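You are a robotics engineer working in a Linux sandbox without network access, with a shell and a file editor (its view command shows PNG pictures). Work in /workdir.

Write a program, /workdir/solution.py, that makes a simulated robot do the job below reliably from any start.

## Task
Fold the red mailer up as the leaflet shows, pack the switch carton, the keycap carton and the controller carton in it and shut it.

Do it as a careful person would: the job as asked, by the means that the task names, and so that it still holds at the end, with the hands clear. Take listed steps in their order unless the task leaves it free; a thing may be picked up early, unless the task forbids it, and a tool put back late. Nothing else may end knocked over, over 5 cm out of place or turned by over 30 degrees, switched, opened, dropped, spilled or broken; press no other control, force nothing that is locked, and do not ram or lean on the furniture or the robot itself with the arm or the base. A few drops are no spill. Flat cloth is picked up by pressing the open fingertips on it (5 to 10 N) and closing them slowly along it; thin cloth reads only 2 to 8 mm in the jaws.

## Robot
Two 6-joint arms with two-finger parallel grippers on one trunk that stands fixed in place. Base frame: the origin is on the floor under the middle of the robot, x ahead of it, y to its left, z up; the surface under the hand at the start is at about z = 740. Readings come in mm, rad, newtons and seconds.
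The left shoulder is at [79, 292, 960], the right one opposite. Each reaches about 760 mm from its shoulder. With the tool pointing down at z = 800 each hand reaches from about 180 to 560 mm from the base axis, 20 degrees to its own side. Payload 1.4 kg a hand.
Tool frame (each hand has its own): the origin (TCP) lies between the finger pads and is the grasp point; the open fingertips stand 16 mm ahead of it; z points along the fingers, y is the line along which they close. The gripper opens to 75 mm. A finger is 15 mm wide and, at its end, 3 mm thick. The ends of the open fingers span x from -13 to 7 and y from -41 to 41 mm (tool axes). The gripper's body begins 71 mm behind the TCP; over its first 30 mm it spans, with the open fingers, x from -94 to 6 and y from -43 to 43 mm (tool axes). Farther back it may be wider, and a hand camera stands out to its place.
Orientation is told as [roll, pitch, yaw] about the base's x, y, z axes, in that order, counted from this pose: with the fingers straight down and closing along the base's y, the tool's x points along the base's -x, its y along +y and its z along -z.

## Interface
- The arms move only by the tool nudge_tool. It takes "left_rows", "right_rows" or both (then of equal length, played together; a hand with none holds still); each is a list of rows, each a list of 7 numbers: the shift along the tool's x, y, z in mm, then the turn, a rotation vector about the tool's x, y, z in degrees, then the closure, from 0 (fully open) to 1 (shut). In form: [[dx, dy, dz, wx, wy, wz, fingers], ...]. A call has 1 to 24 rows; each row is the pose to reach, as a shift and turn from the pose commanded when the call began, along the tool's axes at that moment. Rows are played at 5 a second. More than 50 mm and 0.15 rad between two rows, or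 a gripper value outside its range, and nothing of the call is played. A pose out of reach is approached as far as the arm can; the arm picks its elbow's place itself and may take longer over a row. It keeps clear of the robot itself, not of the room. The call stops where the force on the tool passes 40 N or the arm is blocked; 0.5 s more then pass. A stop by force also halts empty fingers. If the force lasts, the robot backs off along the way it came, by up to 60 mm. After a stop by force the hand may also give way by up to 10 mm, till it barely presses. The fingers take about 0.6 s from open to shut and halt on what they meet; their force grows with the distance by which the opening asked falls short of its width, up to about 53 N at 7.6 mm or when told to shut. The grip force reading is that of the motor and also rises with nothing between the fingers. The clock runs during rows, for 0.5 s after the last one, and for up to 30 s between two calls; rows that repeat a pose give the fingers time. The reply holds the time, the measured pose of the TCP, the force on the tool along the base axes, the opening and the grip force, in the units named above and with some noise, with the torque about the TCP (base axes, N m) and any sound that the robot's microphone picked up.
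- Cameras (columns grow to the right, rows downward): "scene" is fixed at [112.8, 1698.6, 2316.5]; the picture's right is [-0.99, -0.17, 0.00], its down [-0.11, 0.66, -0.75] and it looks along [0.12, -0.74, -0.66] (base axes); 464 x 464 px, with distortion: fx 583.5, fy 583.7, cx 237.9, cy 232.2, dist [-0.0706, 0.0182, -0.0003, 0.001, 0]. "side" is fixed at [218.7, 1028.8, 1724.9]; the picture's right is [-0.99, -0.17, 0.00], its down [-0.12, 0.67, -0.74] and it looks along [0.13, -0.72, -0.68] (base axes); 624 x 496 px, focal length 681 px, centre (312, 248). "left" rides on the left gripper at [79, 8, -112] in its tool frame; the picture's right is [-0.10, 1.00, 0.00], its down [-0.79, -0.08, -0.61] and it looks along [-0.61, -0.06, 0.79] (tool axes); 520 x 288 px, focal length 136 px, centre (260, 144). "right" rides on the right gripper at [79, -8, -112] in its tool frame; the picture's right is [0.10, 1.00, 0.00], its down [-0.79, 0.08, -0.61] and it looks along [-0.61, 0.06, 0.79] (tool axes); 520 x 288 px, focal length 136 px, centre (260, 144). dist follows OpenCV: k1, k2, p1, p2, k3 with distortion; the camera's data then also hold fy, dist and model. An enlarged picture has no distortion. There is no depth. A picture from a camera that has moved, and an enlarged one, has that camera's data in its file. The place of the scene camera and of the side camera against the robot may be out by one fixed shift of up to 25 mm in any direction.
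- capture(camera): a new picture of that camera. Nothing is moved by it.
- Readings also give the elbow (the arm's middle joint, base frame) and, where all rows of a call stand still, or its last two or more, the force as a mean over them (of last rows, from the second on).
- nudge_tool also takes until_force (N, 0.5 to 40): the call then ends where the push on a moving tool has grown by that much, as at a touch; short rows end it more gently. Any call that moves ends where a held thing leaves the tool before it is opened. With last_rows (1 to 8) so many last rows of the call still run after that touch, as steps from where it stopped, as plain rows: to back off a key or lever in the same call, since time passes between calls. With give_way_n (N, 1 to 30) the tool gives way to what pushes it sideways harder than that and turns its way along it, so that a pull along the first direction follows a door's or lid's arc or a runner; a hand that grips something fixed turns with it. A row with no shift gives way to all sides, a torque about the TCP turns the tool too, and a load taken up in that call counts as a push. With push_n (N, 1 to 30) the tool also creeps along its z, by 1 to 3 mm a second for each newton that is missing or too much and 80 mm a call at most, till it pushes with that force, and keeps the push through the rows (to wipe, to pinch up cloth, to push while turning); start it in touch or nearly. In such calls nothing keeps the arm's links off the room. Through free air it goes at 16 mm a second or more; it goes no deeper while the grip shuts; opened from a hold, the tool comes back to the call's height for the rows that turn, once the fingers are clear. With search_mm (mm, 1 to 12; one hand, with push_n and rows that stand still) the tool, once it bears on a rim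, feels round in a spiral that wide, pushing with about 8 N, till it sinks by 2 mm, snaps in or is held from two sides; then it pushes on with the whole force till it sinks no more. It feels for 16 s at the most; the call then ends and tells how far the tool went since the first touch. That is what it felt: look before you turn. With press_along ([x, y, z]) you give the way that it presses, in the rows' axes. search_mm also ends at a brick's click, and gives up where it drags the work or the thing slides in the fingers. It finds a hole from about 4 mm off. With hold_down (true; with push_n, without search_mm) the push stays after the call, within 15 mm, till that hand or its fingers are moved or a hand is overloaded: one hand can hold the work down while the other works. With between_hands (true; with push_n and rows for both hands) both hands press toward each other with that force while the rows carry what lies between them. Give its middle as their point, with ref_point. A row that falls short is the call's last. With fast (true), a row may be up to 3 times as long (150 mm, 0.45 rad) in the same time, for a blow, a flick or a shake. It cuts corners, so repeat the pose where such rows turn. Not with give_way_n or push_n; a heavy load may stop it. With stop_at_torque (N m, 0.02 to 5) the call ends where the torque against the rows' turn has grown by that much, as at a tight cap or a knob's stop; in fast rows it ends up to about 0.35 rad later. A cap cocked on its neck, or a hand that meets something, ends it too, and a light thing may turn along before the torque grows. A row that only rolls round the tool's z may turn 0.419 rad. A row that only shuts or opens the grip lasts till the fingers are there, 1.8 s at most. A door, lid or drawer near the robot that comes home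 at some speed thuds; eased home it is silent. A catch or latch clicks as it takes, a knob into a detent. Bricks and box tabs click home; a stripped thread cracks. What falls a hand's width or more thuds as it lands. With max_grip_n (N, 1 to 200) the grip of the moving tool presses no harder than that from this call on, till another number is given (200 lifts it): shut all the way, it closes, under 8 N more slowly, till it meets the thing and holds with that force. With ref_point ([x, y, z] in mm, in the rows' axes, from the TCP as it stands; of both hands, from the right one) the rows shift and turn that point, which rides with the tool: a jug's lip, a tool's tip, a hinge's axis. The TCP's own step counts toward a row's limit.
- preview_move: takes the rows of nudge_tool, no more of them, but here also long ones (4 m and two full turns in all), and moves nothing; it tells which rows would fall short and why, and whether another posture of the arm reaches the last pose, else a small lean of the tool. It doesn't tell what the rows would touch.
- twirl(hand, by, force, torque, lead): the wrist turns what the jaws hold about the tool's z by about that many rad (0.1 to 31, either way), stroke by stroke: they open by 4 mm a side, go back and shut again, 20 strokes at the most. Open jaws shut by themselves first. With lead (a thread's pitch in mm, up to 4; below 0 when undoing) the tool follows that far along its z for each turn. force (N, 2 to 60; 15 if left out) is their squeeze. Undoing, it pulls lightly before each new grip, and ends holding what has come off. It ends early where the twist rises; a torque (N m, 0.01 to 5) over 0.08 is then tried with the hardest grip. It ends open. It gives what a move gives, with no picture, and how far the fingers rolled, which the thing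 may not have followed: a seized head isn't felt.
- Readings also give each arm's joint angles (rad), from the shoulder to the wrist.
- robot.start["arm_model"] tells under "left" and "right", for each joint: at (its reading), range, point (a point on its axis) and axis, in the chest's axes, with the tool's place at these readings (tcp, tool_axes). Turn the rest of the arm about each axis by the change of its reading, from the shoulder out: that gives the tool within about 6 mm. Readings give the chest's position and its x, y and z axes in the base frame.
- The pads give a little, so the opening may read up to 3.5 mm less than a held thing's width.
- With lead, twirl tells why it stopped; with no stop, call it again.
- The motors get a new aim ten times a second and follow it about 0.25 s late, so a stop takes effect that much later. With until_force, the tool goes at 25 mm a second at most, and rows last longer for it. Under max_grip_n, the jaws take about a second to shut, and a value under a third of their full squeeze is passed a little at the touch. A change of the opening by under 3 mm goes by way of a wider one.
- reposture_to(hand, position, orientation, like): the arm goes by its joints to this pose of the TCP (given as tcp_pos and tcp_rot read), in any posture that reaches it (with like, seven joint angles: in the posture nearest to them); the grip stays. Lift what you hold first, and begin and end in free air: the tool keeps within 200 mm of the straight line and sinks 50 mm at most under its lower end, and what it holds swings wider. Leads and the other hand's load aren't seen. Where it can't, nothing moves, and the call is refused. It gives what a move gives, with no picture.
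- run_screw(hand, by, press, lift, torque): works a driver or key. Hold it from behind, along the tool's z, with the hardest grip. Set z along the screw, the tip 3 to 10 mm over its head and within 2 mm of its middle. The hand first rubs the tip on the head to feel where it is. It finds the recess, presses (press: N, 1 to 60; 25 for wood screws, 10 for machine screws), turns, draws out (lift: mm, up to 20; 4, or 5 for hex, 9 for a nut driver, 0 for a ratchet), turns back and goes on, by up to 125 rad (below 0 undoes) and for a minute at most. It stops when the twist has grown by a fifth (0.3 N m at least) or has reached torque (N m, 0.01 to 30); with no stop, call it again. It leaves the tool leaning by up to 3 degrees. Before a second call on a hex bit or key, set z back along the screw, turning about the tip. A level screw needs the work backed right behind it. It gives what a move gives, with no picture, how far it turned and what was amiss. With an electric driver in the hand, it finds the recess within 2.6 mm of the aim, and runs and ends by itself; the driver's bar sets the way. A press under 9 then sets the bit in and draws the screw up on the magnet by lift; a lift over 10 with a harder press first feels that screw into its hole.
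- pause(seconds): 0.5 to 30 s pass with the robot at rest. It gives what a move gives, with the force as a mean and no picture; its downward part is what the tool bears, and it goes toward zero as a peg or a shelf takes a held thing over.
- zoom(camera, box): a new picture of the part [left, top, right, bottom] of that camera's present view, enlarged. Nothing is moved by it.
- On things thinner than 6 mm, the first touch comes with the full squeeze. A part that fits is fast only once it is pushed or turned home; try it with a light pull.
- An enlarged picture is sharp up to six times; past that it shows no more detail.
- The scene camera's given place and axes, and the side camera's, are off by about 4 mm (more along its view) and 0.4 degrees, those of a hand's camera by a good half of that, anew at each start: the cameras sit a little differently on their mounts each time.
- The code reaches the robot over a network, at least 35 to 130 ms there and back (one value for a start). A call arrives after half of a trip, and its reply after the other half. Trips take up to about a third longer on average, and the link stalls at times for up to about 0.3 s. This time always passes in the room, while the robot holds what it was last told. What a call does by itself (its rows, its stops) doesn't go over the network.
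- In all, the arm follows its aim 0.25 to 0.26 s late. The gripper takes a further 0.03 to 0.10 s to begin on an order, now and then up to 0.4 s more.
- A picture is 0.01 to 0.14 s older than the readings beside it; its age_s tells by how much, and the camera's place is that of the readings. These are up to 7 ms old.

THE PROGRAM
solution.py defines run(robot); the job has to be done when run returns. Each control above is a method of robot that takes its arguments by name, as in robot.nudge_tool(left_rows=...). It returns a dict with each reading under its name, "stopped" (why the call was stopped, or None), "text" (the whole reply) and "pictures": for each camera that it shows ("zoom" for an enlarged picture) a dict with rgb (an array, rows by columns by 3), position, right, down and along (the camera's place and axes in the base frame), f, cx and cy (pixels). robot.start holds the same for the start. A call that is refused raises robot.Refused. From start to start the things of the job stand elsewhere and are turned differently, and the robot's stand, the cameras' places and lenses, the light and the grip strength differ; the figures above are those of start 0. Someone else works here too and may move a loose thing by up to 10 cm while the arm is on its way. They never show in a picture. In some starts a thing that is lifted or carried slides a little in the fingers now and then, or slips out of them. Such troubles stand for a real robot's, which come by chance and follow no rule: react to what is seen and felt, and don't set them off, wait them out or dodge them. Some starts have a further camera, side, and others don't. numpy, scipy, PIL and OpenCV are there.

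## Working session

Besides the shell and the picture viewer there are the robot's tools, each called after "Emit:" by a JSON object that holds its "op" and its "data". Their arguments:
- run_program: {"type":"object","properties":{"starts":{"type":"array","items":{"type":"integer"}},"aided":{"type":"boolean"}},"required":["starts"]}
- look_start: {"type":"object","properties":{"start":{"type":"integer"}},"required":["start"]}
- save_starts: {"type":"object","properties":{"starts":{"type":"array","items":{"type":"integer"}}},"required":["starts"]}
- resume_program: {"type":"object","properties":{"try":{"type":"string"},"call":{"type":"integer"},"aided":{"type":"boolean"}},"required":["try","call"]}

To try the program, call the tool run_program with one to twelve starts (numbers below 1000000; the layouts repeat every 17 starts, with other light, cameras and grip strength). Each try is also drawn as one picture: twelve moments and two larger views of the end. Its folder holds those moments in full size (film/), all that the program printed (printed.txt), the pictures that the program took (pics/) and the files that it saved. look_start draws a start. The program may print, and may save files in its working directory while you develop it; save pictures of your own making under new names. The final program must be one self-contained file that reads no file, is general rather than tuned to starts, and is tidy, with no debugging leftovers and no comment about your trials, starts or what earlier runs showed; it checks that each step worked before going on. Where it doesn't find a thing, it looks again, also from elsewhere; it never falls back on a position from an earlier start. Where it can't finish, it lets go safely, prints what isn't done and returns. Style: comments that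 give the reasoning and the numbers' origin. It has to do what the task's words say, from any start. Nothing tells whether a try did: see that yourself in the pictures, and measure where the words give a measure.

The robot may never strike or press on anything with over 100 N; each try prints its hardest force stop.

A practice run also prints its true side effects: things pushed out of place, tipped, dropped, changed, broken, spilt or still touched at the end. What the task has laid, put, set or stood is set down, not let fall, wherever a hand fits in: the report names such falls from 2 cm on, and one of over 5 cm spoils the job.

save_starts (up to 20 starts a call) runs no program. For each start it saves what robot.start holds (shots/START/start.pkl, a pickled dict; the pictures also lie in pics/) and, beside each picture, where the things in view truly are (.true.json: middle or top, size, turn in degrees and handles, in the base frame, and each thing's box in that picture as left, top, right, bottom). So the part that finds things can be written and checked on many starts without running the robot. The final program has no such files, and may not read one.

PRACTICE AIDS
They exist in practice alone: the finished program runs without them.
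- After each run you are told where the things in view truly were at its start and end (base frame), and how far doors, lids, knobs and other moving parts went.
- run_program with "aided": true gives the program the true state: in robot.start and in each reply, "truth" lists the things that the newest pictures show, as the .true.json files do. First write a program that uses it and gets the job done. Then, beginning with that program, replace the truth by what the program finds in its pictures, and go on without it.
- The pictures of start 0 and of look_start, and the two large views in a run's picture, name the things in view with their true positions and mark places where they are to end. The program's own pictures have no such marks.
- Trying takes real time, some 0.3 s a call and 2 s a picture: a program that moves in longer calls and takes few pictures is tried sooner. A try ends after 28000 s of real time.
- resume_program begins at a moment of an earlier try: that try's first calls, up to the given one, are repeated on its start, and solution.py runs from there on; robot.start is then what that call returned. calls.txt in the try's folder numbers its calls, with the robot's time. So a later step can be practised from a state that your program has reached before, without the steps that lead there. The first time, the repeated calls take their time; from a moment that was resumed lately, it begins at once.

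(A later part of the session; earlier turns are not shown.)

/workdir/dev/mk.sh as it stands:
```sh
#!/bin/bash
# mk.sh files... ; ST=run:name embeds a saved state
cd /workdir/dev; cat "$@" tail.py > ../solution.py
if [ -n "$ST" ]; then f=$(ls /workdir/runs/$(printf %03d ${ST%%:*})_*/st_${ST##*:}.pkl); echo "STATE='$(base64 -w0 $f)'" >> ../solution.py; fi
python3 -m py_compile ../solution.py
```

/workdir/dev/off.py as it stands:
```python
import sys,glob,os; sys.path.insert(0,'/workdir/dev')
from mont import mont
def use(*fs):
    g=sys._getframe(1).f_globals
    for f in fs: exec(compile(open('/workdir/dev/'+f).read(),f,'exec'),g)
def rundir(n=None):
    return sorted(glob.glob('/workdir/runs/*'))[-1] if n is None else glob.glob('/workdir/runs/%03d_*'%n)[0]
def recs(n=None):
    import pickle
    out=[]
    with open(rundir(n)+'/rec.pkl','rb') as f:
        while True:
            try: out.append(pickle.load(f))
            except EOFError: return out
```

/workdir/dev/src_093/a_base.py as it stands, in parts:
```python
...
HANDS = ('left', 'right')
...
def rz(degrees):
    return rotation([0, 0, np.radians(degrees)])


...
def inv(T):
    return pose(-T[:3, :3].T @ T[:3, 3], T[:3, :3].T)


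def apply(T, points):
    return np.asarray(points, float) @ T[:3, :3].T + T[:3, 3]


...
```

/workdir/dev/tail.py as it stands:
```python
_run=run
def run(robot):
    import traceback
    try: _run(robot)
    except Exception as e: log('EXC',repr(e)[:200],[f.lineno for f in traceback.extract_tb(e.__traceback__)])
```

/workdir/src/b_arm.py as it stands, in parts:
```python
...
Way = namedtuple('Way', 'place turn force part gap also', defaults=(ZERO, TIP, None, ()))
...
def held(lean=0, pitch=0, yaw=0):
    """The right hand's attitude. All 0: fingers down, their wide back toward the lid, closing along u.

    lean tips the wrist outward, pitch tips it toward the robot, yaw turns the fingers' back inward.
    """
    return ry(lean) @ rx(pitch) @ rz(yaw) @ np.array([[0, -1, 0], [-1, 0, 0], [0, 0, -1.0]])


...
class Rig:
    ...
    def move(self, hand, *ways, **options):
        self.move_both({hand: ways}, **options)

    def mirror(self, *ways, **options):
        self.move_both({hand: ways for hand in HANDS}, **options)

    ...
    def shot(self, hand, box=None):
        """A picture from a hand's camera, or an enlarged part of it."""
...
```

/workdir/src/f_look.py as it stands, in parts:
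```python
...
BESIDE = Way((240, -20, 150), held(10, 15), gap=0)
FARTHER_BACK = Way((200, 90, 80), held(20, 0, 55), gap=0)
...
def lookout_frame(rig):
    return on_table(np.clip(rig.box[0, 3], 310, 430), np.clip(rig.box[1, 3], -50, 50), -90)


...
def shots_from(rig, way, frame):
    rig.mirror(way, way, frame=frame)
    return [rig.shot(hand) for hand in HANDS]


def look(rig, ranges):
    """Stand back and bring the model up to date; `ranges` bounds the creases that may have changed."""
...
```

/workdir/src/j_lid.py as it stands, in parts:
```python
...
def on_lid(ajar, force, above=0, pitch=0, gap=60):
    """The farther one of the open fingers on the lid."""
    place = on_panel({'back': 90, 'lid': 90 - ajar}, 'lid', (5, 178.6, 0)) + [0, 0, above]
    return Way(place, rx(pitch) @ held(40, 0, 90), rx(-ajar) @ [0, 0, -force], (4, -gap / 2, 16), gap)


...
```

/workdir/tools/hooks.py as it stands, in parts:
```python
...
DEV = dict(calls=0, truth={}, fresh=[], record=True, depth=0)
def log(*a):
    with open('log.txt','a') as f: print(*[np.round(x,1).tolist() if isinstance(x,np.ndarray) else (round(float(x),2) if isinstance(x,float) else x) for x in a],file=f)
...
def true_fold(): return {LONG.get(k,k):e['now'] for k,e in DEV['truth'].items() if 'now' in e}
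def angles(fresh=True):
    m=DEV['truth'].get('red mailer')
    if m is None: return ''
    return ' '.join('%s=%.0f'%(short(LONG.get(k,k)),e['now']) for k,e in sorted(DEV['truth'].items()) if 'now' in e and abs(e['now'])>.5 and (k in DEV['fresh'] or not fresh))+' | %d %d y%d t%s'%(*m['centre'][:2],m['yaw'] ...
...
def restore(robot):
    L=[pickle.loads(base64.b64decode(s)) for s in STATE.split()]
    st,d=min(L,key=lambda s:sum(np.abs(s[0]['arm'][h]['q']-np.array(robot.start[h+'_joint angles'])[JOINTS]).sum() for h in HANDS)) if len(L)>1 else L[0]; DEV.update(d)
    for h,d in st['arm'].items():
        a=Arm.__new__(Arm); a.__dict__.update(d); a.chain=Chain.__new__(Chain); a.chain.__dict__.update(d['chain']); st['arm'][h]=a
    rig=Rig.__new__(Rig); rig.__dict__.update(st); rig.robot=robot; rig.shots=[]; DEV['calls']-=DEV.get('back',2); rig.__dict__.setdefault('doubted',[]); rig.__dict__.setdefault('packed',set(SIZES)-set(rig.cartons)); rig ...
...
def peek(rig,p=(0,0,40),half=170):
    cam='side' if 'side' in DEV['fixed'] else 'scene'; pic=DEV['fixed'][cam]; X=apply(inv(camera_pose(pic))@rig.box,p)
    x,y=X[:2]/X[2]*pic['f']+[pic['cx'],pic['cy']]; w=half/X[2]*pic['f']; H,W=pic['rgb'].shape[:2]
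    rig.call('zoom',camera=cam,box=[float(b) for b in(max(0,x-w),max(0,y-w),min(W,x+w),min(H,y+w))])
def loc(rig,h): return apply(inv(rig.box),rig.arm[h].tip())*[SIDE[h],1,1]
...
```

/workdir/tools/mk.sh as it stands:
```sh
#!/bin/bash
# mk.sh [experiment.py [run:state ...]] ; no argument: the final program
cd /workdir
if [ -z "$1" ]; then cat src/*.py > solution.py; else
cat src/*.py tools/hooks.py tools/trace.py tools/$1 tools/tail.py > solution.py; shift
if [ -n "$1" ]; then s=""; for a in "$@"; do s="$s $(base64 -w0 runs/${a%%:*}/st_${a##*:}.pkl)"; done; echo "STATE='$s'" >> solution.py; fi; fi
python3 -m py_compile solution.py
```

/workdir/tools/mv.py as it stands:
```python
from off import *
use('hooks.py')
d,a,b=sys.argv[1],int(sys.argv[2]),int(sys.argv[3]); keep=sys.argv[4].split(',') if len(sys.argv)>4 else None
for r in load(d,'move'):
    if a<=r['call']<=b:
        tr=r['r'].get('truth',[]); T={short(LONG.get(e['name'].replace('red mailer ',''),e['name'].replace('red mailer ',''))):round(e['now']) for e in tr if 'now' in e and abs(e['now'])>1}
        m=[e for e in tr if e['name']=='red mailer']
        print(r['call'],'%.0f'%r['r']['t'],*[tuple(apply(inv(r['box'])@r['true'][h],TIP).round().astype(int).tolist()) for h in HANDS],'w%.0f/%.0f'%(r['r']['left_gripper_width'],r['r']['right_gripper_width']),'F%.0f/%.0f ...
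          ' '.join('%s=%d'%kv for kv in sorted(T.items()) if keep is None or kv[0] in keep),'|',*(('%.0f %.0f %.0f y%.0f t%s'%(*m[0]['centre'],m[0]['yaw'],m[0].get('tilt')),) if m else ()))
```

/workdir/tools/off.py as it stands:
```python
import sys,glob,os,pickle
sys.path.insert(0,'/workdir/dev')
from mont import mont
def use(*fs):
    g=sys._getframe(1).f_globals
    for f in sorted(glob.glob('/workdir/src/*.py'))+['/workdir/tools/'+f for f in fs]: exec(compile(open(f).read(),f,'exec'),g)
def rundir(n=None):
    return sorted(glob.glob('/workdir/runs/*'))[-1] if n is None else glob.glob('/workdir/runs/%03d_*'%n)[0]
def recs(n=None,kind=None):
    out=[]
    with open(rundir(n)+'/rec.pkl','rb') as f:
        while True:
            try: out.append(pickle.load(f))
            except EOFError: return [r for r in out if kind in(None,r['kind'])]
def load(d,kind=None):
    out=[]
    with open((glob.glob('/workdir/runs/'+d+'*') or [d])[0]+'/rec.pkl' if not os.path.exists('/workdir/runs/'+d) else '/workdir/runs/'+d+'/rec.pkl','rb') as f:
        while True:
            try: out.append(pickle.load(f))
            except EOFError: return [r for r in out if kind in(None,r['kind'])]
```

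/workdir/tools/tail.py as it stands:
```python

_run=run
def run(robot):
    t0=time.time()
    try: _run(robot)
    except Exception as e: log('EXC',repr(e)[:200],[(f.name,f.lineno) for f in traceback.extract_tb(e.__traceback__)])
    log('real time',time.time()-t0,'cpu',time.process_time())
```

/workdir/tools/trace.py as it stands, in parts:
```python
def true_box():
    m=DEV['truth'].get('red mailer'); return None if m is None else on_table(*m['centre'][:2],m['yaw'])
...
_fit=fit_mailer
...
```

```bash
cd /workdir; for d in $(grep -l slide_nearer runs/*/log.txt | xargs -n1 dirname); do echo "## $d"; grep -h "^survey\|slide_nearer\|^pick" $d/log.txt | head -12 | cut -c1-130 | awk '/^survey/&&n++{next} {print}' | head -9; done 2>/dev/null | tail -70; cat tools/t19.py
```

```text
## runs/083_start13
survey  c38 t37 s 609 244 (4 -6 1) k 462 -277 (-3 -3 -1) c 261 -232 (-2 -1 -1)
slide_nearer left switch 25 c41 t47 
pick switch c46 t57 p0 w37.7 s 527 309 (2 -1 -1)
pick keycap c57 t76 p0 w38.8 k 462 -282 (-3 -5 0)
pick controller c69 t97 p0 w31.1 c 259 -228 (-3 -0 2)
pick switch c230 t471 p25 w37.5 s 481 374 (6 -4 -0)
pick keycap c243 t491 p25 w38.9 k 481 -377 (-0 -5 0)
pick controller c256 t512 p25 w31.1 c 371 -375 (-3 -3 1)
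## runs/083_start2
survey  c39 t35 s 579 288 (-3 12 2) k 686 -201 (6 16 6) c 464 -260 (12 11 -0)
pick switch c52 t58 p12 w37.7 s 550 326 (-0 13 1)
XX slide_nearer right keycap 37 call 86 Trouble('a pose is out of reach')
XX slide_nearer right keycap 37 call 99 Trouble('a pose is out of reach')
XX slide_nearer right keycap 37 call 112 Trouble('a pose is out of reach')
## runs/083_start4
survey  c38 t35 s 424 235 (-4 3 0) k 442 -280 (3 6 0) c 208 -381 (4 -0 4)
pick switch c43 t46 p0 w37.5 s 426 239 (-3 5 0)
pick keycap c54 t63 p0 w38.9 k 443 -283 (0 5 1)
slide_nearer right controller -16 c63 t79 
pick controller c68 t90 p0 w31.3 c 301 -375 (-0 7 1)
pick switch c235 t467 p25 w37.9 s 481 376 (-2 4 1)
pick keycap c250 t488 p25 w39.0 k 520 -436 (8 6 0)
pick controller c263 t509 p25 w31.1 c 371 -374 (7 4 1)
## runs/087_start2
survey  c38 t36 s 579 288 (-3 12 3) k 685 -201 (5 16 8) c 463 -258 (11 13 1)
pick switch c43 t47 p12 w37.8 s 582 291 (-1 13 1)
XX slide_nearer right keycap 46 call 52 Trouble('stopped in row 17 (right hand): the force on the tool passed its limit at 40 N (t
slide_nearer right keycap 46 c66 t84 
slide_nearer right keycap 37 c71 t96 
pick keycap c76 t107 p25 w39.0 k 624 -253 (12 12 2)
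pick controller c95 t135 p0 w31.0 c 453 -196 (7 10 0)
## runs/093_start19
survey  c38 t35 s 582 288 (0 12 3) k 688 -198 (8 19 10) c 465 -259 (13 12 3)
pick switch c43 t46 p12 w37.7 s 583 290 (1 14 1)
slide_nearer right keycap 46 c52 t62 
slide_nearer right keycap 46 c57 t74 
slide_nearer right keycap 37 c62 t86 
pick keycap c67 t95 p25 w38.9 k 623 -252 (18 11 2)
pick controller c78 t112 p0 w31.2 c 464 -261 (15 9 1)
pick switch c252 t504 p25 w37.6 s 479 374 (-2 11 1)
pick keycap c265 t525 p25 w38.9 k 478 -371 (16 9 1)
## runs/095_start121
survey  c38 t33 s 582 289 (0 13 3) k 686 -198 (6 19 11) c 465 -259 (13 12 1)
pick switch c43 t44 p12 w37.4 s 580 291 (-2 13 1)
XX slide_nearer right keycap 46 call 52 Trouble('stopped in row 17 (right hand): the force on the tool passed its limit at 40 N (t
slide_nearer right keycap 46 c66 t80 
slide_nearer right keycap 46 c71 t92 
from dry import *
T=pickle.load(open('/workdir/dev/truth.pkl','rb'))
rig=fake(3)
for n in sorted(T):
    if n>16: break
    o=[]
    for k in SIZES:
        e=T[n][k+' carton']; c=on_table(*e['centre'][:2],e['yaw']-90); h=hand_for(c); a=rig.arm[h]
        ends=sorted((c, c @ pose(R=rz(180))), key=lambda frame: -frame[0, 1])
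        g=choose_grip(rig,h,ends,(0,12,25,37))
        if g:
            q=[a.readings_for(rig.resolve(h,grip_on(g[1],0,ab),g[0]).pose,a.chain.at)[0][2] for ab in (60,0)]
            s='p%d q%.2f'%(g[1],min(q))
        else: s='touch'
        o.append('%s %4.0f %4.0f %4.0f %-10s'%(k[0],*e['centre'][:2],e['yaw'],s))
    print('%2d'%n,*o, [ (k,np.round(v['centre'][:2]).tolist()) for k,v in T[n].items() if 'leaflet' in k][:1])
```

```bash
cd /workdir/tools; python3 t19.py | cut -c1-130; cat dry.py | head -70
```

```text
 0 s  330  392  172 p0 q2.03   k  537 -183 -163 p12 q1.11  c  434 -224  -14 p0 q1.51   []
 1 s  542  194  102 p0 q1.12   k  513 -329  -41 p0 q0.98   c  401 -313  -67 p0 q1.85   []
 2 s  582  276  173 p12 q0.76  k  680 -217  -28 touch      c  452 -271   31 p0 q1.44   []
 3 s  493  246 -125 p0 q1.26   k  352 -318 -103 p0 q2.14   c  471 -212 -173 p0 q1.21   []
 4 s  428  232 -150 p0 q1.60   k  439 -286  158 p0 q1.53   c  204 -381   86 touch      []
 5 s  464  201   40 p0 q1.37   k  483 -429   98 p0 q1.23   c  359 -440  160 p0 q1.79   []
 6 s  481  258   28 p0 q1.24   k  305 -359  104 p0 q2.26   c  474 -413 -112 p0 q1.42   []
 7 s  564  121  -76 p25 q0.95  k  475 -419 -166 p0 q1.16   c  343 -302  -64 p0 q2.13   []
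 8 s  546  211 -101 p0 q0.92   k  482 -353 -162 p0 q1.20   c  521 -196  172 p12 q1.26  []
 9 s  326  309  -44 p0 q2.16   k  530 -195  -87 p0 q1.12   c  358 -159   40 p0 q1.80   []
10 s  447  299   53 p0 q1.56   k  494 -269   56 p0 q1.22   c  220 -316   38 touch      []
11 s  415  351 -142 p0 q1.66   k  401 -231 -123 p0 q1.76   c  402 -333 -132 p0 q1.81   []
12 s  469  347   -4 p0 q1.28   k  483 -300  -73 p0 q1.41   c  387 -328 -169 p0 q1.81   []
13 s  605  250   71 touch      k  465 -274  127 p0 q1.45   c  263 -231 -102 p0 q2.41   []
14 s  536  284  168 p12 q1.23  k  541 -280   -1 p12 q1.19  c  357 -327 -106 p0 q2.11   []
15 s  637  331  -59 touch      k  496 -133   67 p0 q0.88   c  586 -184   20 p25 q1.26  []
16 s  611  299  -78 touch      k  521 -307   53 p0 q1.00   c  425 -283   36 p0 q1.63   []
"""Perfect tracking with clearance notes. import and call fake(start)."""
from off import *
use('hooks.py')
os.makedirs('/tmp/dry',exist_ok=True); os.chdir('/tmp/dry')
def hand_points(open_=0.):
    s=np.array([0,6,12,17,24,32,40,48,54,60,64,68,70]); back=np.interp(s,[0,17,32,48,60,68],[-4,-18,-30,-46,-67,-92]); th=np.interp(s,[0,13,29,49,70],[2.2,4.8,8.3,17.5,26])
    F=[];T=[]
    for si,b,t in zip(s,back,th):
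        for x in np.linspace(b,6,6):
            for y in(open_/2,open_/2+t):
                for sg in(-1,1): (T if si<15 else F).append([x,sg*y,16-si])
    rails=[[x,y,z] for x in np.linspace(-94,6,7) for y in np.linspace(-43,43,7) for z in(-71,-94)]
    return [('tip',np.array(T),0),('fin',np.array(F),0),('rail',np.array(rails),0),('motor',np.array([[-44,0,z] for z in(-100,-120,-140,-160)]),30),
      ('cam',np.array([[x,0,-122] for x in(20,45,70)]),7),('cam',np.array([[88,0,-122]]),19)]
def arm_points(a,T,open_=0.):
    q,e=a.chain.inverse(T,a.q_aim); F,J,P=a.chain.forward(q); ax=J[3:,4]
    out=[(n,apply(T,p),r) for n,p,r in hand_points(open_)]
    out+=[('m5',np.array([P[4]+ax*k for k in(40,20,0,-22)]),32),('wrist',np.array([P[3],(P[3]+P[4])/2]),38),('fore',np.linspace(P[3],P[2],8),32)]
    return out,q
def poly_dist(Y,pl):
    a=pl; b=np.roll(pl,-1,0); t=b-a; D=Y[:,None,:2]-a; s=np.clip((D*t).sum(2)/((t*t).sum(1)+1e-9),0,1)
    d=np.linalg.norm(D-s[...,None]*t,axis=2).min(1)
    cr=((a[:,1]>Y[:,1:2])!=(b[:,1]>Y[:,1:2]))&(D[...,0]<t[:,0]*D[...,1]/(t[:,1]+1e-12))
    return np.hypot(np.where(cr.sum(1)%2,0,d),Y[:,2]-1.5)-1.5
PL={n:p.outline[:,:2] for n,p in PANELS.items()}
LINK=('m5','wrist','fore')
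OPT=dict(card=True,quiet=False,notes=[],skip=())
def play(s,paths,**kw):
    n=max(len(p) for p in paths.values()); worst={}; PP={k:inv(s.box@P) for k,P in panel_poses(s.fold).items()}
    def note(k,d,lim,i):
        if d<lim and d<worst.get(k,(1e9,))[0] and not any(x in k for x in OPT['skip']): worst[k]=(d,i)
    A={h:arm_points(s.arm[h],s.arm[h].aim,s.arm[h].gap)[0] for h in HANDS}
    C={h:arm_points(s.arm[h],s.arm[h].command)[0] for h in HANDS}
    for i in range(n):
        for h,p in paths.items():
            a=s.arm[h]; row=p[min(i,len(p)-1)]; a.gap=row.gap
            try: a.plan(row.pose,row.load)
            except Trouble: print('   UNREACHABLE',h,i,apply(row.pose,TIP).round()); raise
            a.q=a.q_aim; C[h],qc=arm_points(a,a.command)
            note(h[0]+'.STRAIN',-np.degrees(np.abs(qc-a.q).max()),-11.5,i)
            m=np.degrees(np.minimum(qc-a.chain.low,a.chain.high-qc)); note('%s.j%d'%(h[0],m.argmin()+1),m.min(),6,i)
            A[h]=arm_points(a,row.pose,a.gap)[0]
            for part,X,r in A[h]:
                if part!='tip' and OPT['card']:
                    for k,I in PP.items(): note('%s.%s-%s'%(h[0],part,short(k)),poly_dist(apply(I,X),PL[k]).min()-r,3 if part=='fin' else 8,i)
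                for k,T in (s.cartons.items() if OPT.get('cartons',True) else ()):
                    D=np.maximum(np.abs(apply(inv(T),X)-[0,0,9])-[40,20,10],0); note('%s.%s-%s'%(h[0],part,k),np.linalg.norm(D,axis=1).min()-r,8,i)
                note('%s.%s-table'%(h[0],part),X[:,2].min()-r-TABLE,-.7 if part=='tip' else 4,i)
                D=np.maximum(np.abs(X[:,[0,2]]-[0,823])-[160,27],0); note('%s.%s-shelf'%(h[0],part),np.linalg.norm(D,axis=1).min()-r,10,i)
            for part,X,r in C[h]:
                D=np.maximum(np.abs(X[:,[0,2]]-[0,800])-[160,50],0); note('CMD %s.%s-shelf'%(h[0],part),np.linalg.norm(D,axis=1).min()-r,15,i)
                D=np.c_[X[:,0]-60,np.abs(X[:,1])-300,np.maximum(X[:,2]-1000,0)]; note('CMD %s.%s-shoulder'%(h[0],part),np.linalg.norm(D,axis=1).min()-r,75,i)
        for (p,X,r),(_,X2,_) in zip(A['left'],C['left']):
            for (q,Y,t),(_,Y2,_) in zip(A['right'],C['right']):
                note('hands',np.linalg.norm(X[:,None]-Y,axis=2).min()-r-t,12,i)
                if (p in LINK and q in LINK+('motor','rail')) or (q in LINK and p in('motor','rail')):
                    note('LINKS '+p+'/'+q,np.linalg.norm(X2[:,None]-Y2,axis=2).min()-r-t,(10 if 'rail' in(p,q) else 25),i)
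    s.reply['t']+=n*.2+.6*np.ceil(n/24)
    if worst:
        f=sys._getframe(1)
        while os.path.basename(f.f_code.co_filename) in('b_arm.py','dry.py'): f=f.f_back
        msg='   %s:%d [%d rows] '%(f.f_code.co_name,f.f_lineno,n)+', '.join('%s %.0f@%d'%(k,*v) for k,v in worst.items()); OPT['notes'].append(msg)
        if not OPT['quiet']: print(msg)
Rig.play=play
def wait(s,t): s.reply['t']+=t
Rig.wait=wait
class FakeRobot:
    class Refused(Exception): pass
def fake(n=3):
    r=FakeRobot(); r.start=pickle.load(open('/workdir/shots/%d/start.pkl'%n,'rb')); rig=Rig(r); rig.reply=dict(rig.reply)
```

```bash
cd /workdir; tail -14 runs/094_start103/calls.txt | tr '\n' ';'; cat tools/x5.py; cat > tools/x8.py <<'EOF'
def run(robot):
    rig=restore(robot)
    def say(tag):
        T=DEV['truth']; B=true_box()
        log(tag,angles(False),[(k,apply(inv(B),e['centre']).round(),e.get('yaw'),e.get('tilt')) for k,e in T.items() if k.endswith('carton') or k in('tuck flap','lid')],loc(rig,'left'))
    for h in HANDS: rig.shot(h)
    say('start'); look(rig,{'lid':(0,96)}); say('look')
    rig.move('left',on_lid(0,0,60,gap=0),on_lid(0,0,30,gap=0),on_lid(0,0,14,gap=0))
    for f in(0,2,4,7,12):
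        rig.move('left',*[on_lid(0,f,gap=0)]*4); peek(rig); say('press %d'%f)
    rig.move('left',on_lid(0,0,gap=0),on_lid(0,0,30,gap=0)); peek(rig); say('off')
EOF
tools/mk.sh x8.py 095_start103:17
```

```text
296 581.8 s nudge_tool;297 583.1 s nudge_tool;298 584.7 s nudge_tool;299 586.0 s nudge_tool;300 587.2 s nudge_tool;301 588.5 s nudge_tool;302 589.3 s nudge_tool;303 591.9 s nudge_tool;304 596.4 s pause;305 598.0 s nudge_tool;306 600.3 s nudge_tool;307 604.2 s nudge_tool;308 604.3 s capture;309 604.3 s capture;_play=Rig.play
def play(s,paths,**o):
    try: _play(s,paths,**o)
    finally:
        if DEV.get('tag') in DEV.get('watch',()):
            peek(s,(0,10,70),150)
            for h in paths: st(s,h,DEV['calls'])
Rig.play=play
_full=run
def run(robot):
    if robot.start['t']<1:
        DEV['watch']=('lead_wings_in','shut_lid'); return _full(robot)
    _carry.__defaults__=(1,)
    rig=restore(robot); DEV['until']=18; DEV['watch']=('lead_wings_in','shut_lid')
    go_on(rig,DEV['step'])
```

Emit:
{"op": "resume_program", "data": {"try": "094_start103", "call": 307, "aided": true}}

```text
start 103: the program ran to its end; ended at 617 s after 18 calls; force stops 0; side effects: none; picture: runs/096_start103/film.png
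truly, at the start (base frame, mm): red mailer middle [280.0, -50.0, 741.0], turned -65.0 degrees; switch carton middle [542.0, 194.0, 749.0], turned 102.0 degrees; red mailer inside top [284.0, -48.0, 743.0], turned -65.0 degrees; keycap carton middle [513.0, -329.0, 748.0], turned -41.0 degrees; controller carton middle [401.0, -313.0, 748.0], turned -67.0 degrees; red mailer right wall top middle [347.0, -190.0, 741.0], turned to -0.0 degrees (shut 90.0, open 0.0); red mailer right inner wall middle [361.0, -218.0, 741.0], turned to -0.0 degrees (shut 90.0, open 0.0); red mailer left outer wall middle [228.0, 61.0, 741.0], turned to -0.0 degrees (shut 90.0, open 0.0); red mailer right outer wall middle [333.0, -161.0, 741.0], turned to -0.0 degrees (shut 90.0, open 0.0); red mailer left back ear middle [303.0, 85.0, 741.0], turned to 0.0 degrees (shut 90.0, open 0.0); red mailer left wall top middle [214.0, 90.0, 741.0], turned to -0.0 degrees (shut 90.0, open 0.0); red mailer right front ear middle [257.0, -186.0, 741.0], turned to -0.0 degrees (shut 90.0, open 0.0); red mailer left inner wall middle [200.0, 118.0, 741.0], turned to -0.0 degrees (shut 90.0, open 0.0); red mailer back wall middle [353.0, -15.0, 741.0], turned to -0.0 degrees (shut 90.0, open 0.0); red mailer left front ear middle [161.0, 17.0, 741.0], turned to -0.0 degrees (shut 90.0, open 0.0); red mailer right back ear middle [400.0, -117.0, 741.0], turned to 0.0 degrees (shut 90.0, open 0.0)
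truly, at the end (base frame, mm): red mailer middle [435.0, -2.0, 741.0], turned -88.0 degrees; switch carton middle [437.0, 51.0, 752.0], turned 1.0 degrees; red mailer inside top [439.0, -2.0, 743.0], turned -88.0 degrees; keycap carton middle [438.0, -56.0, 751.0], turned 4.0 degrees; controller carton middle [436.0, -2.0, 751.0], turned 2.0 degrees; red mailer lid middle [435.0, -2.0, 797.0], turned to 91.3 degrees (shut 90.0, open 0.0); red mailer tuck flap middle [386.0, -4.0, 769.0], turned to 88.1 degrees (shut 90.0, open 0.0); red mailer front wall middle [381.0, -4.0, 770.0], turned to 85.0 degrees (shut 90.0, open 0.0); red mailer left wall top middle [432.0, 88.0, 800.0], turned to 87.8 degrees (shut 90.0, open 0.0); red mailer left lid wing middle [433.0, 80.0, 776.0], turned to 88.8 degrees (shut 90.0, open 0.0); red mailer back wall middle [486.0, -1.0, 771.0], turned to 91.3 degrees (shut 90.0, open 0.0); red mailer left inner wall middle [432.0, 84.0, 772.0], turned to 91.6 degrees (shut 90.0, open 0.0); red mailer left front ear middle [401.0, 87.0, 771.0], turned to 89.4 degrees (shut 90.0, open 0.0); red mailer right wall top middle [438.0, -92.0, 799.0], turned to 94.2 degrees (shut 90.0, open 0.0); red mailer left outer wall middle [432.0, 91.0, 771.0], turned to 89.5 degrees (shut 90.0, open 0.0); red mailer right lid wing middle [438.0, -85.0, 776.0], turned to 88.6 degrees (shut 90.0, open 0.0)
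truly, parts that move: red mailer right wall top turns from 90 (shut) to 0 (open) degrees: -0 at the start, -0.2 to 95.8 on the way, 94.2 at the end; red mailer right inner wall turns from 90 (shut) to 0 (open) degrees: -0 at the start, -0 to 111.2 on the way, 84.6 at the end; red mailer left outer wall turns from 90 (shut) to 0 (open) degrees: -0 at the start, -0.1 to 90.4 on the way, 89.5 at the end; red mailer right outer wall turns from 90 (shut) to 0 (open) degrees: -0 at the start, -0 to 90.4 on the way, 89.6 at the end; red mailer left back ear turns from 90 (shut) to 0 (open) degrees: 0 at the start, -6.1 to 144.4 on the way, 89.4 at the end; red mailer left wall top turns from 90 (shut) to 0 (open) degrees: -0 at the start, -0.2 to 97.1 on the way, 87.8 at the end; red mailer right front ear turns from 90 (shut) to 0 (open) degrees: -0 at the start, -13.7 to 152.7 on the way, 89.4 at the end; red mailer left inner wall turns from 90 (shut) to 0 (open) degrees: -0 at the start, -0 to 111.4 on the way, 91.6 at the end
```

```bash
cd /workdir; cut -c1-420 runs/096_start103/log.txt | sed 's/array//g; s/ [lr][fbo][e]\?=[0-9]*//g'; cd tools; for r in 095_start103 095_start113 095_start111 093_start19 093_start39 093_start40 093_start41 093_start42 093_start44 093_start46; do n=$(grep "^shut_lid" ../runs/$r/log.txt | tail -1 | sed 's/.* c\([0-9]*\) .*/\1/'); echo $r; python3 mv.py $r $((n-4)) $((n-3)) lid,tuck,front; done
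```

```text
start back=91 front=84 li=91 lw=89 lt=88 lid=91 ri=85 rw=89 rt=95 tuck=88 | 434 -2 y-88 t0 [('switch carton', ([-53.,   4.,  12.]), 1.0, 0), ('keycap carton', ([53.,  2., 11.]), 4.0, 0), ('controller carton', ([-1.,  2., 11.]), 2.0, 0), ('lid', ([-3., -4., 57.]), None, None), ('tuck flap', ([ -2., -53.,  29.]), None, None)] [239.4, -10.1, 149.5]
look  c341 t604 [0.006] @443 -0 -88 err 9 2 -0.2 | lid=97/91? lt=71/88 li=99/91 rt=78/95 ri=97/85
look back=91 front=84 li=91 lw=89 lt=88 lid=91 ri=85 rw=89 rt=95 tuck=88 | 434 -2 y-88 t0 [('switch carton', ([-53.,   4.,  12.]), 1.0, 0), ('keycap carton', ([53.,  2., 11.]), 4.0, 0), ('controller carton', ([-1.,  2., 11.]), 2.0, 0), ('lid', ([-3., -4., 57.]), None, None), ('tuck flap', ([ -2., -53.,  29.]), None, None)] [241.5, -25.8, 149.5]
press 0 back=91 front=85 li=91 lw=89 lt=88 lid=86 ri=85 rw=89 rt=94 tuck=93 | 435 -2 y-88 t0 [('switch carton', ([-53.,   4.,  12.]), 1.0, 0), ('keycap carton', ([54.,  1., 11.]), 4.0, 0), ('controller carton', ([ 0.,  1., 11.]), 2.0, 0), ('lid', ([ 0.,  0., 62.]), None, None), ('tuck flap', ([  0., -49.,  40.]), None, None)] [-0.4, -17.9, 69.9]
press 2 back=91 front=85 li=92 lw=89 lt=88 lid=87 ri=85 rw=89 rt=94 tuck=92 | 435 -2 y-88 t0 [('switch carton', ([-53.,   4.,  12.]), 1.0, 0), ('keycap carton', ([54.,  1., 11.]), 4.0, 0), ('controller carton', ([ 0.,  1., 11.]), 2.0, 0), ('lid', ([ 0.,  0., 61.]), None, None), ('tuck flap', ([  0., -49.,  37.]), None, None)] [-0.9, -18.2, 68.0]
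press 4 back=91 front=85 li=92 lw=89 lt=88 lid=91 ri=85 rw=89 rt=94 tuck=88 | 435 -2 y-88 t0 [('switch carton', ([-53.,   4.,  12.]), 1.0, 0), ('keycap carton', ([53.,  1., 11.]), 4.0, 0), ('controller carton', ([ 0.,  1., 11.]), 2.0, 0), ('lid', ([ 0.,  0., 57.]), None, None), ('tuck flap', ([ -1., -49.,  29.]), None, None)] [0.1, -18.0, 62.7]
press 7 back=91 front=85 li=92 lw=89 lt=88 lid=91 ri=85 rw=89 rt=94 tuck=88 | 435 -2 y-88 t0 [('switch carton', ([-53.,   4.,  12.]), 1.0, 0), ('keycap carton', ([53.,  1., 11.]), 4.0, 0), ('controller carton', ([ 0.,  1., 11.]), 2.0, 0), ('lid', ([ 0.,  0., 57.]), None, None), ('tuck flap', ([ -1., -49.,  29.]), None, None)] [1.6, -17.3, 61.5]
press 12 back=91 front=85 li=92 lw=89 lt=88 lid=91 ri=85 rw=89 rt=94 tuck=88 | 435 -2 y-88 t0 [('switch carton', ([-53.,   4.,  12.]), 1.0, 0), ('keycap carton', ([53.,  1., 11.]), 4.0, 0), ('controller carton', ([ 0.,  1., 11.]), 2.0, 0), ('lid', ([ 0.,  0., 57.]), None, None), ('tuck flap', ([ -1., -49.,  29.]), None, None)] [1.7, -18.8, 60.5]
off back=91 front=85 li=92 lw=89 lt=88 lid=91 ri=85 rw=89 rt=94 tuck=88 | 435 -2 y-88 t0 [('switch carton', ([-53.,   4.,  12.]), 1.0, 0), ('keycap carton', ([54.,  1., 11.]), 4.0, 0), ('controller carton', ([ 0.,  1., 11.]), 2.0, 0), ('lid', ([ 0.,  0., 57.]), None, None), ('tuck flap', ([  0., -49.,  29.]), None, None)] [0.7, -19.0, 91.6]
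real time 20.12 cpu 2.08
095_start103
331 627 (-5, -26, 78) (91, -17, 60) w41/0 F3/20 front=84 lid=65 tuck=114 | 429 1 741 y-86 t0
332 629 (-4, -39, 61) (91, -17, 60) w59/0 F6/20 front=84 lid=91 tuck=88 | 429 1 741 y-86 t0
095_start113
301 593 (-6, -23, 79) (91, -20, 58) w41/0 F4/20 front=84 lid=64 tuck=120 | 446 0 741 y-88 t0
302 596 (-6, -41, 60) (91, -19, 58) w60/0 F6/20 front=84 lid=91 tuck=88 | 445 0 741 y-88 t0
095_start111
302 589 (-5, -25, 80) (92, -22, 59) w40/0 F1/20 front=85 lid=64 tuck=117 | 442 -4 741 y-90 t0
303 592 (-6, -43, 60) (92, -21, 59) w60/0 F7/20 front=85 lid=91 tuck=88 | 442 -4 741 y-90 t0
093_start19
330 645 (-4, -26, 78) (91, -18, 61) w41/0 F2/20 front=84 lid=65 tuck=118 | 418 -7 741 y-88 t0
331 648 (-4, -42, 60) (91, -18, 61) w60/0 F5/21 front=84 lid=91 tuck=88 | 418 -6 741 y-88 t0
093_start39
302 601 (-4, -25, 80) (90, -22, 58) w39/0 F0/21 front=84 lid=64 tuck=119 | 445 1 741 y-89 t0
303 604 (-4, -41, 61) (90, -22, 58) w60/0 F7/19 front=84 lid=91 tuck=88 | 445 1 741 y-89 t0
093_start40
301 585 (-3, -27, 78) (92, -17, 60) w40/0 F1/21 front=85 lid=65 tuck=117 | 436 3 741 y-88 t0
302 588 (-4, -40, 60) (92, -17, 60) w60/0 F7/20 front=85 lid=91 tuck=88 | 436 3 741 y-88 t0
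093_start41
324 645 (-5, -27, 76) (92, -17, 61) w40/0 F4/21 front=84 lid=69 tuck=111 | 432 -9 741 y-90 t0
325 648 (-6, -42, 60) (92, -17, 61) w60/0 F6/20 front=84 lid=91 tuck=88 | 432 -9 741 y-90 t0
093_start42
301 601 (-6, -28, 76) (92, -21, 57) w44/0 F1/18 front=84 lid=66 tuck=110 | 450 3 741 y-89 t0
302 604 (-4, -43, 59) (92, -22, 56) w60/0 F7/18 front=84 lid=91 tuck=88 | 450 3 741 y-89 t0
093_start44
332 648 (-7, -27, 75) (91, -16, 62) w40/0 F1/21 front=84 lid=69 tuck=114 | 442 -10 741 y-91 t0
333 650 (-4, -43, 61) (91, -16, 62) w60/0 F7/21 front=84 lid=91 tuck=88 | 442 -10 741 y-91 t0
093_start46
333 633 (-5, -25, 79) (92, -21, 58) w39/0 F4/19 front=84 lid=64 tuck=119 | 452 0 741 y-88 t0
334 636 (-5, -41, 60) (92, -21, 58) w60/0 F6/18 front=83 lid=91 tuck=88 | 452 0 741 y-88 t0
```

```bash
cd /workdir; grep -H "XX p\(ack\|ark\|ick\|ut_back\)" runs/0[89]*/log.txt | grep -v "could not be found\|out of reach" | cut -c1-150; grep -H "While" runs/0[89]*/printed.txt | grep -i carton | grep -v "could not be found\|out of reach" | cut -c1-170;  cat > tools/x8.py <<'EOF'
def run(robot):
    rig=restore(robot)
    def views(tag):
        look(rig,{'lid':(0,96)}); base=list(rig.shots); fr=lookout_frame(rig)
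        for nm,way in(('far',FARTHER_BACK),('low',Way((200,90,40),rz(60)@held(0,35),gap=0)),('low2',Way((190,-70,30),rz(60)@held(0,40),gap=0))):
            try:
                s=shots_from(rig,way,fr); o=[]
                for lid0 in(78,90):
                    w,b,f=_fit(base+s,rig.box,{**rig.fold,'lid':lid0,'back':90},{'back':(74,106),'lid':(0,96),'tuck':(0,96)}); o.append('%.3f ajar %.1f tuck %.0f'%(w,180-f['back']-f['lid'],f['tuck']))
                T=true_fold(); log(tag,nm,o,'true',180-T['back']-T['lid'],'lid' in DEV['fresh'],DEV['calls'])
            except Trouble as e: log(nm,e)
            rig.mirror(BESIDE,frame=fr)
    peek(rig); views('ajar')
    rig.move('left',on_lid(0,0,60,gap=0),on_lid(0,0,30,gap=0),on_lid(0,0,14,gap=0),*[on_lid(0,8,gap=0)]*4)
    rig.move('left',on_lid(0,0,gap=0),on_lid(0,0,30,gap=0),on_lid(0,0,60,gap=0)); peek(rig); views('shut')
EOF
tools/mk.sh x8.py 095_start103:17
```

```text
runs/080_start0/log.txt:XX pack keycap call 263 Trouble('the keycap carton caught on something')
runs/080_start0/log.txt:XX pack keycap call 290 Trouble('the keycap carton caught on something')
runs/080_start15/log.txt:XX pack controller call 350 Trouble('stopped in row 6 (right hand): the held thing left the tool; the commanded pose is now t
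runs/080_start15/log.txt:XX put_back  call 352 Trouble('the controller carton slipped out')
runs/080_start7/log.txt:XX pack keycap call 334 Trouble('the keycap carton caught on something')
runs/080_start7/log.txt:XX pack keycap call 355 Trouble('the keycap carton caught on something')
runs/080_start7/log.txt:XX pack keycap call 382 Trouble('the keycap carton caught on something')
runs/080_start7/log.txt:XX pack keycap call 403 Trouble('the keycap carton caught on something')
runs/082_start4/log.txt:XX pick controller call 59 Trouble('a hand fell short of its pose')
runs/082_start4/log.txt:XX park controller call 59 Trouble('a hand fell short of its pose')
runs/082_start4/log.txt:XX pick controller call 72 Trouble('a hand fell short of its pose')
runs/082_start4/log.txt:XX park controller call 72 Trouble('a hand fell short of its pose')
runs/082_start4/log.txt:XX pick controller call 87 Trouble('a hand fell short of its pose')
runs/082_start4/log.txt:XX park controller call 87 Trouble('a hand fell short of its pose')
runs/082_start4/log.txt:XX pick controller call 99 Trouble("stopped in row 24 (right hand): the arm was blocked (arm near the robot's body); the comma
runs/082_start4/log.txt:XX park controller call 99 Trouble("stopped in row 24 (right hand): the arm was blocked (arm near the robot's body); the comma
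runs/082_start5/log.txt:XX pack switch call 265 Trouble('stopped in row 1 (left hand): the held thing left the tool; the commanded pose is now the mea
runs/083_start11/log.txt:XX park controller call 66 Trouble('stopped in row 3 (right hand): the held thing left the tool; the commanded pose is now th
runs/087_start2/log.txt:XX pick keycap call 52 Trouble('stopped in row 17 (right hand): the force on the tool passed its limit at 40 N (the readings a
runs/087_start2/log.txt:XX park keycap call 52 Trouble('stopped in row 17 (right hand): the force on the tool passed its limit at 40 N (the readings a
runs/095_start103/log.txt:XX park switch call 45 Trouble('stopped in row 12 (left hand): the held thing left the tool; the commanded pose is now the m
runs/095_start121/log.txt:XX pick keycap call 52 Trouble('stopped in row 17 (right hand): the force on the tool passed its limit at 40 N (the readings
runs/095_start121/log.txt:XX park keycap call 52 Trouble('stopped in row 17 (right hand): the force on the tool passed its limit at 40 N (the readings
runs/080_start0/printed.txt:While trying to pack the keycap carton: the keycap carton caught on something
runs/080_start0/printed.txt:While trying to pack the keycap carton: the keycap carton caught on something
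runs/080_start15/printed.txt:While looking round: a carton is not to be seen
runs/080_start15/printed.txt:While looking round: a carton is not to be seen
runs/080_start15/printed.txt:While trying to pack the controller carton: stopped in row 6 (right hand): the held thing left the tool; the commanded pose is now the measur
runs/080_start7/printed.txt:While looking round: a carton is not to be seen
runs/080_start7/printed.txt:While trying to pack the keycap carton: the keycap carton caught on something
runs/080_start7/printed.txt:While trying to pack the keycap carton: the keycap carton caught on something
runs/080_start7/printed.txt:While trying to pack the keycap carton: the keycap carton caught on something
runs/080_start7/printed.txt:While trying to pack the keycap carton: the keycap carton caught on something
runs/082_start4/printed.txt:While trying to put the controller carton aside: a hand fell short of its pose
runs/082_start4/printed.txt:While trying to put the controller carton aside: a hand fell short of its pose
runs/082_start4/printed.txt:While trying to put the controller carton aside: a hand fell short of its pose
runs/082_start4/printed.txt:While trying to put the controller carton aside: stopped in row 24 (right hand): the arm was blocked (arm near the robot's body); the commande
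runs/082_start5/printed.txt:While trying to pack the switch carton: stopped in row 1 (left hand): the held thing left the tool; the commanded pose is now the measured one
runs/082_start5/printed.txt:While putting the switch carton back: the switch carton slipped out
runs/083_start11/printed.txt:While trying to put the controller carton aside: stopped in row 3 (right hand): the held thing left the tool; the commanded pose is now the m
runs/083_start11/printed.txt:While putting the controller carton back: the controller carton slipped out
runs/087_start2/printed.txt:While trying to put the keycap carton aside: stopped in row 17 (right hand): the force on the tool passed its limit at 40 N (the readings are 
runs/094_start111/printed.txt:While trying to pack the switch carton: the switch carton caught on something
runs/095_start103/printed.txt:While trying to put the switch carton aside: stopped in row 12 (left hand): the held thing left the tool; the commanded pose is now the meas
runs/095_start103/printed.txt:While putting the switch carton back: the switch carton slipped out
runs/095_start121/printed.txt:While trying to put the keycap carton aside: stopped in row 17 (right hand): the force on the tool passed its limit at 40 N (the readings ar
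```

Emit:
{"op": "resume_program", "data": {"try": "094_start103", "call": 307, "aided": true}}

```text
start 103: the program ran to its end; ended at 661 s after 34 calls; force stops 0; side effects: none; picture: runs/097_start103/film.png
truly, at the start (base frame, mm): red mailer middle [280.0, -50.0, 741.0], turned -65.0 degrees; switch carton middle [542.0, 194.0, 749.0], turned 102.0 degrees; red mailer inside top [284.0, -48.0, 743.0], turned -65.0 degrees; keycap carton middle [513.0, -329.0, 748.0], turned -41.0 degrees; controller carton middle [401.0, -313.0, 748.0], turned -67.0 degrees; red mailer right wall top middle [347.0, -190.0, 741.0], turned to -0.0 degrees (shut 90.0, open 0.0); red mailer right inner wall middle [361.0, -218.0, 741.0], turned to -0.0 degrees (shut 90.0, open 0.0); red mailer left outer wall middle [228.0, 61.0, 741.0], turned to -0.0 degrees (shut 90.0, open 0.0); red mailer right outer wall middle [333.0, -161.0, 741.0], turned to -0.0 degrees (shut 90.0, open 0.0); red mailer left back ear middle [303.0, 85.0, 741.0], turned to 0.0 degrees (shut 90.0, open 0.0); red mailer left wall top middle [214.0, 90.0, 741.0], turned to -0.0 degrees (shut 90.0, open 0.0); red mailer right front ear middle [257.0, -186.0, 741.0], turned to -0.0 degrees (shut 90.0, open 0.0); red mailer left inner wall middle [200.0, 118.0, 741.0], turned to -0.0 degrees (shut 90.0, open 0.0); red mailer back wall middle [353.0, -15.0, 741.0], turned to -0.0 degrees (shut 90.0, open 0.0); red mailer left front ear middle [161.0, 17.0, 741.0], turned to -0.0 degrees (shut 90.0, open 0.0); red mailer right back ear middle [400.0, -117.0, 741.0], turned to 0.0 degrees (shut 90.0, open 0.0)
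truly, at the end (base frame, mm): red mailer middle [434.0, -1.0, 741.0], turned -88.0 degrees; red mailer left wall top middle [431.0, 89.0, 800.0], turned to 87.8 degrees (shut 90.0, open 0.0); red mailer right wall top middle [437.0, -91.0, 799.0], turned to 94.5 degrees (shut 90.0, open 0.0); red mailer left outer wall middle [431.0, 92.0, 771.0], turned to 89.5 degrees (shut 90.0, open 0.0); red mailer left front ear middle [400.0, 88.0, 771.0], turned to 89.4 degrees (shut 90.0, open 0.0); red mailer left inner wall middle [431.0, 85.0, 772.0], turned to 91.5 degrees (shut 90.0, open 0.0); red mailer right front ear middle [405.0, -92.0, 771.0], turned to 89.4 degrees (shut 90.0, open 0.0); red mailer right outer wall middle [437.0, -95.0, 771.0], turned to 89.5 degrees (shut 90.0, open 0.0); red mailer right lid wing middle [437.0, -83.0, 776.0], turned to 88.7 degrees (shut 90.0, open 0.0); red mailer right inner wall middle [437.0, -87.0, 771.0], turned to 84.9 degrees (shut 90.0, open 0.0); red mailer lid middle [434.0, -1.0, 797.0], turned to 91.3 degrees (shut 90.0, open 0.0); red mailer tuck flap middle [385.0, -2.0, 769.0], turned to 88.1 degrees (shut 90.0, open 0.0); red mailer front wall middle [380.0, -3.0, 770.0], turned to 85.0 degrees (shut 90.0, open 0.0); red mailer back wall middle [485.0, 0.0, 771.0], turned to 91.3 degrees (shut 90.0, open 0.0); leaflet middle [725.0, -131.0, 873.0], turned -89.0 degrees
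truly, parts that move: red mailer right wall top turns from 90 (shut) to 0 (open) degrees: -0 at the start, -0 to 94.7 on the way, 94.5 at the end; red mailer right inner wall turns from 90 (shut) to 0 (open) degrees: -0 at the start, -0 to 84.9 on the way, 84.9 at the end; red mailer left outer wall turns from 90 (shut) to 0 (open) degrees: -0 at the start, -0 to 89.5 on the way, 89.5 at the end; red mailer right outer wall turns from 90 (shut) to 0 (open) degrees: -0 at the start, -0 to 89.6 on the way, 89.5 at the end; red mailer left back ear turns from 90 (shut) to 0 (open) degrees: 0 at the start, 0 to 0 on the way, 0 at the end; red mailer left wall top turns from 90 (shut) to 0 (open) degrees: -0 at the start, -0 to 88 on the way, 87.8 at the end; red mailer right front ear turns from 90 (shut) to 0 (open) degrees: -0 at the start, -0 to 89.4 on the way, 89.4 at the end; red mailer left inner wall turns from 90 (shut) to 0 (open) degrees: -0 at the start, -0 to 91.5 on the way, 91.5 at the end
```

```bash
cd /workdir; cut -c1-200 runs/097_start103/log.txt; ls runs/097_start103/pics/*.png | wc -l
```

```text
look  c340 t603 [0.006] @443 -0 -88 err 9 2 -0.2 | lid=97/80 tuck=84/96 lt=71/88 li=99/91 rt=78/95 ri=97/85
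ajar far ['0.003 ajar 7.9 tuck 88', '0.003 ajar 7.9 tuck 88'] true 8.4 True 343
ajar low ['0.004 ajar 7.9 tuck 87', '0.004 ajar 7.9 tuck 88'] true 8.4 True 347
ajar low2 ['0.026 ajar 7.6 tuck 88', '0.025 ajar -3.1 tuck 86'] true 8.4 True 351
look  c358 t638 [0.005] @444 1 -88 err 10 2 -0.1 | lid=98/91 lt=71/88 li=99/92 rt=78/94 ri=97/85
shut far ['0.004 ajar -1.0 tuck 87', '0.004 ajar -1.2 tuck 86'] true -2.6 True 361
shut low ['0.003 ajar -1.3 tuck 85', '0.003 ajar -1.3 tuck 85'] true -2.6 True 365
shut low2 ['0.020 ajar 3.9 tuck 88', '0.020 ajar -3.0 tuck 86'] true -2.6 True 369
real time 52.26 cpu 14.71
18
```

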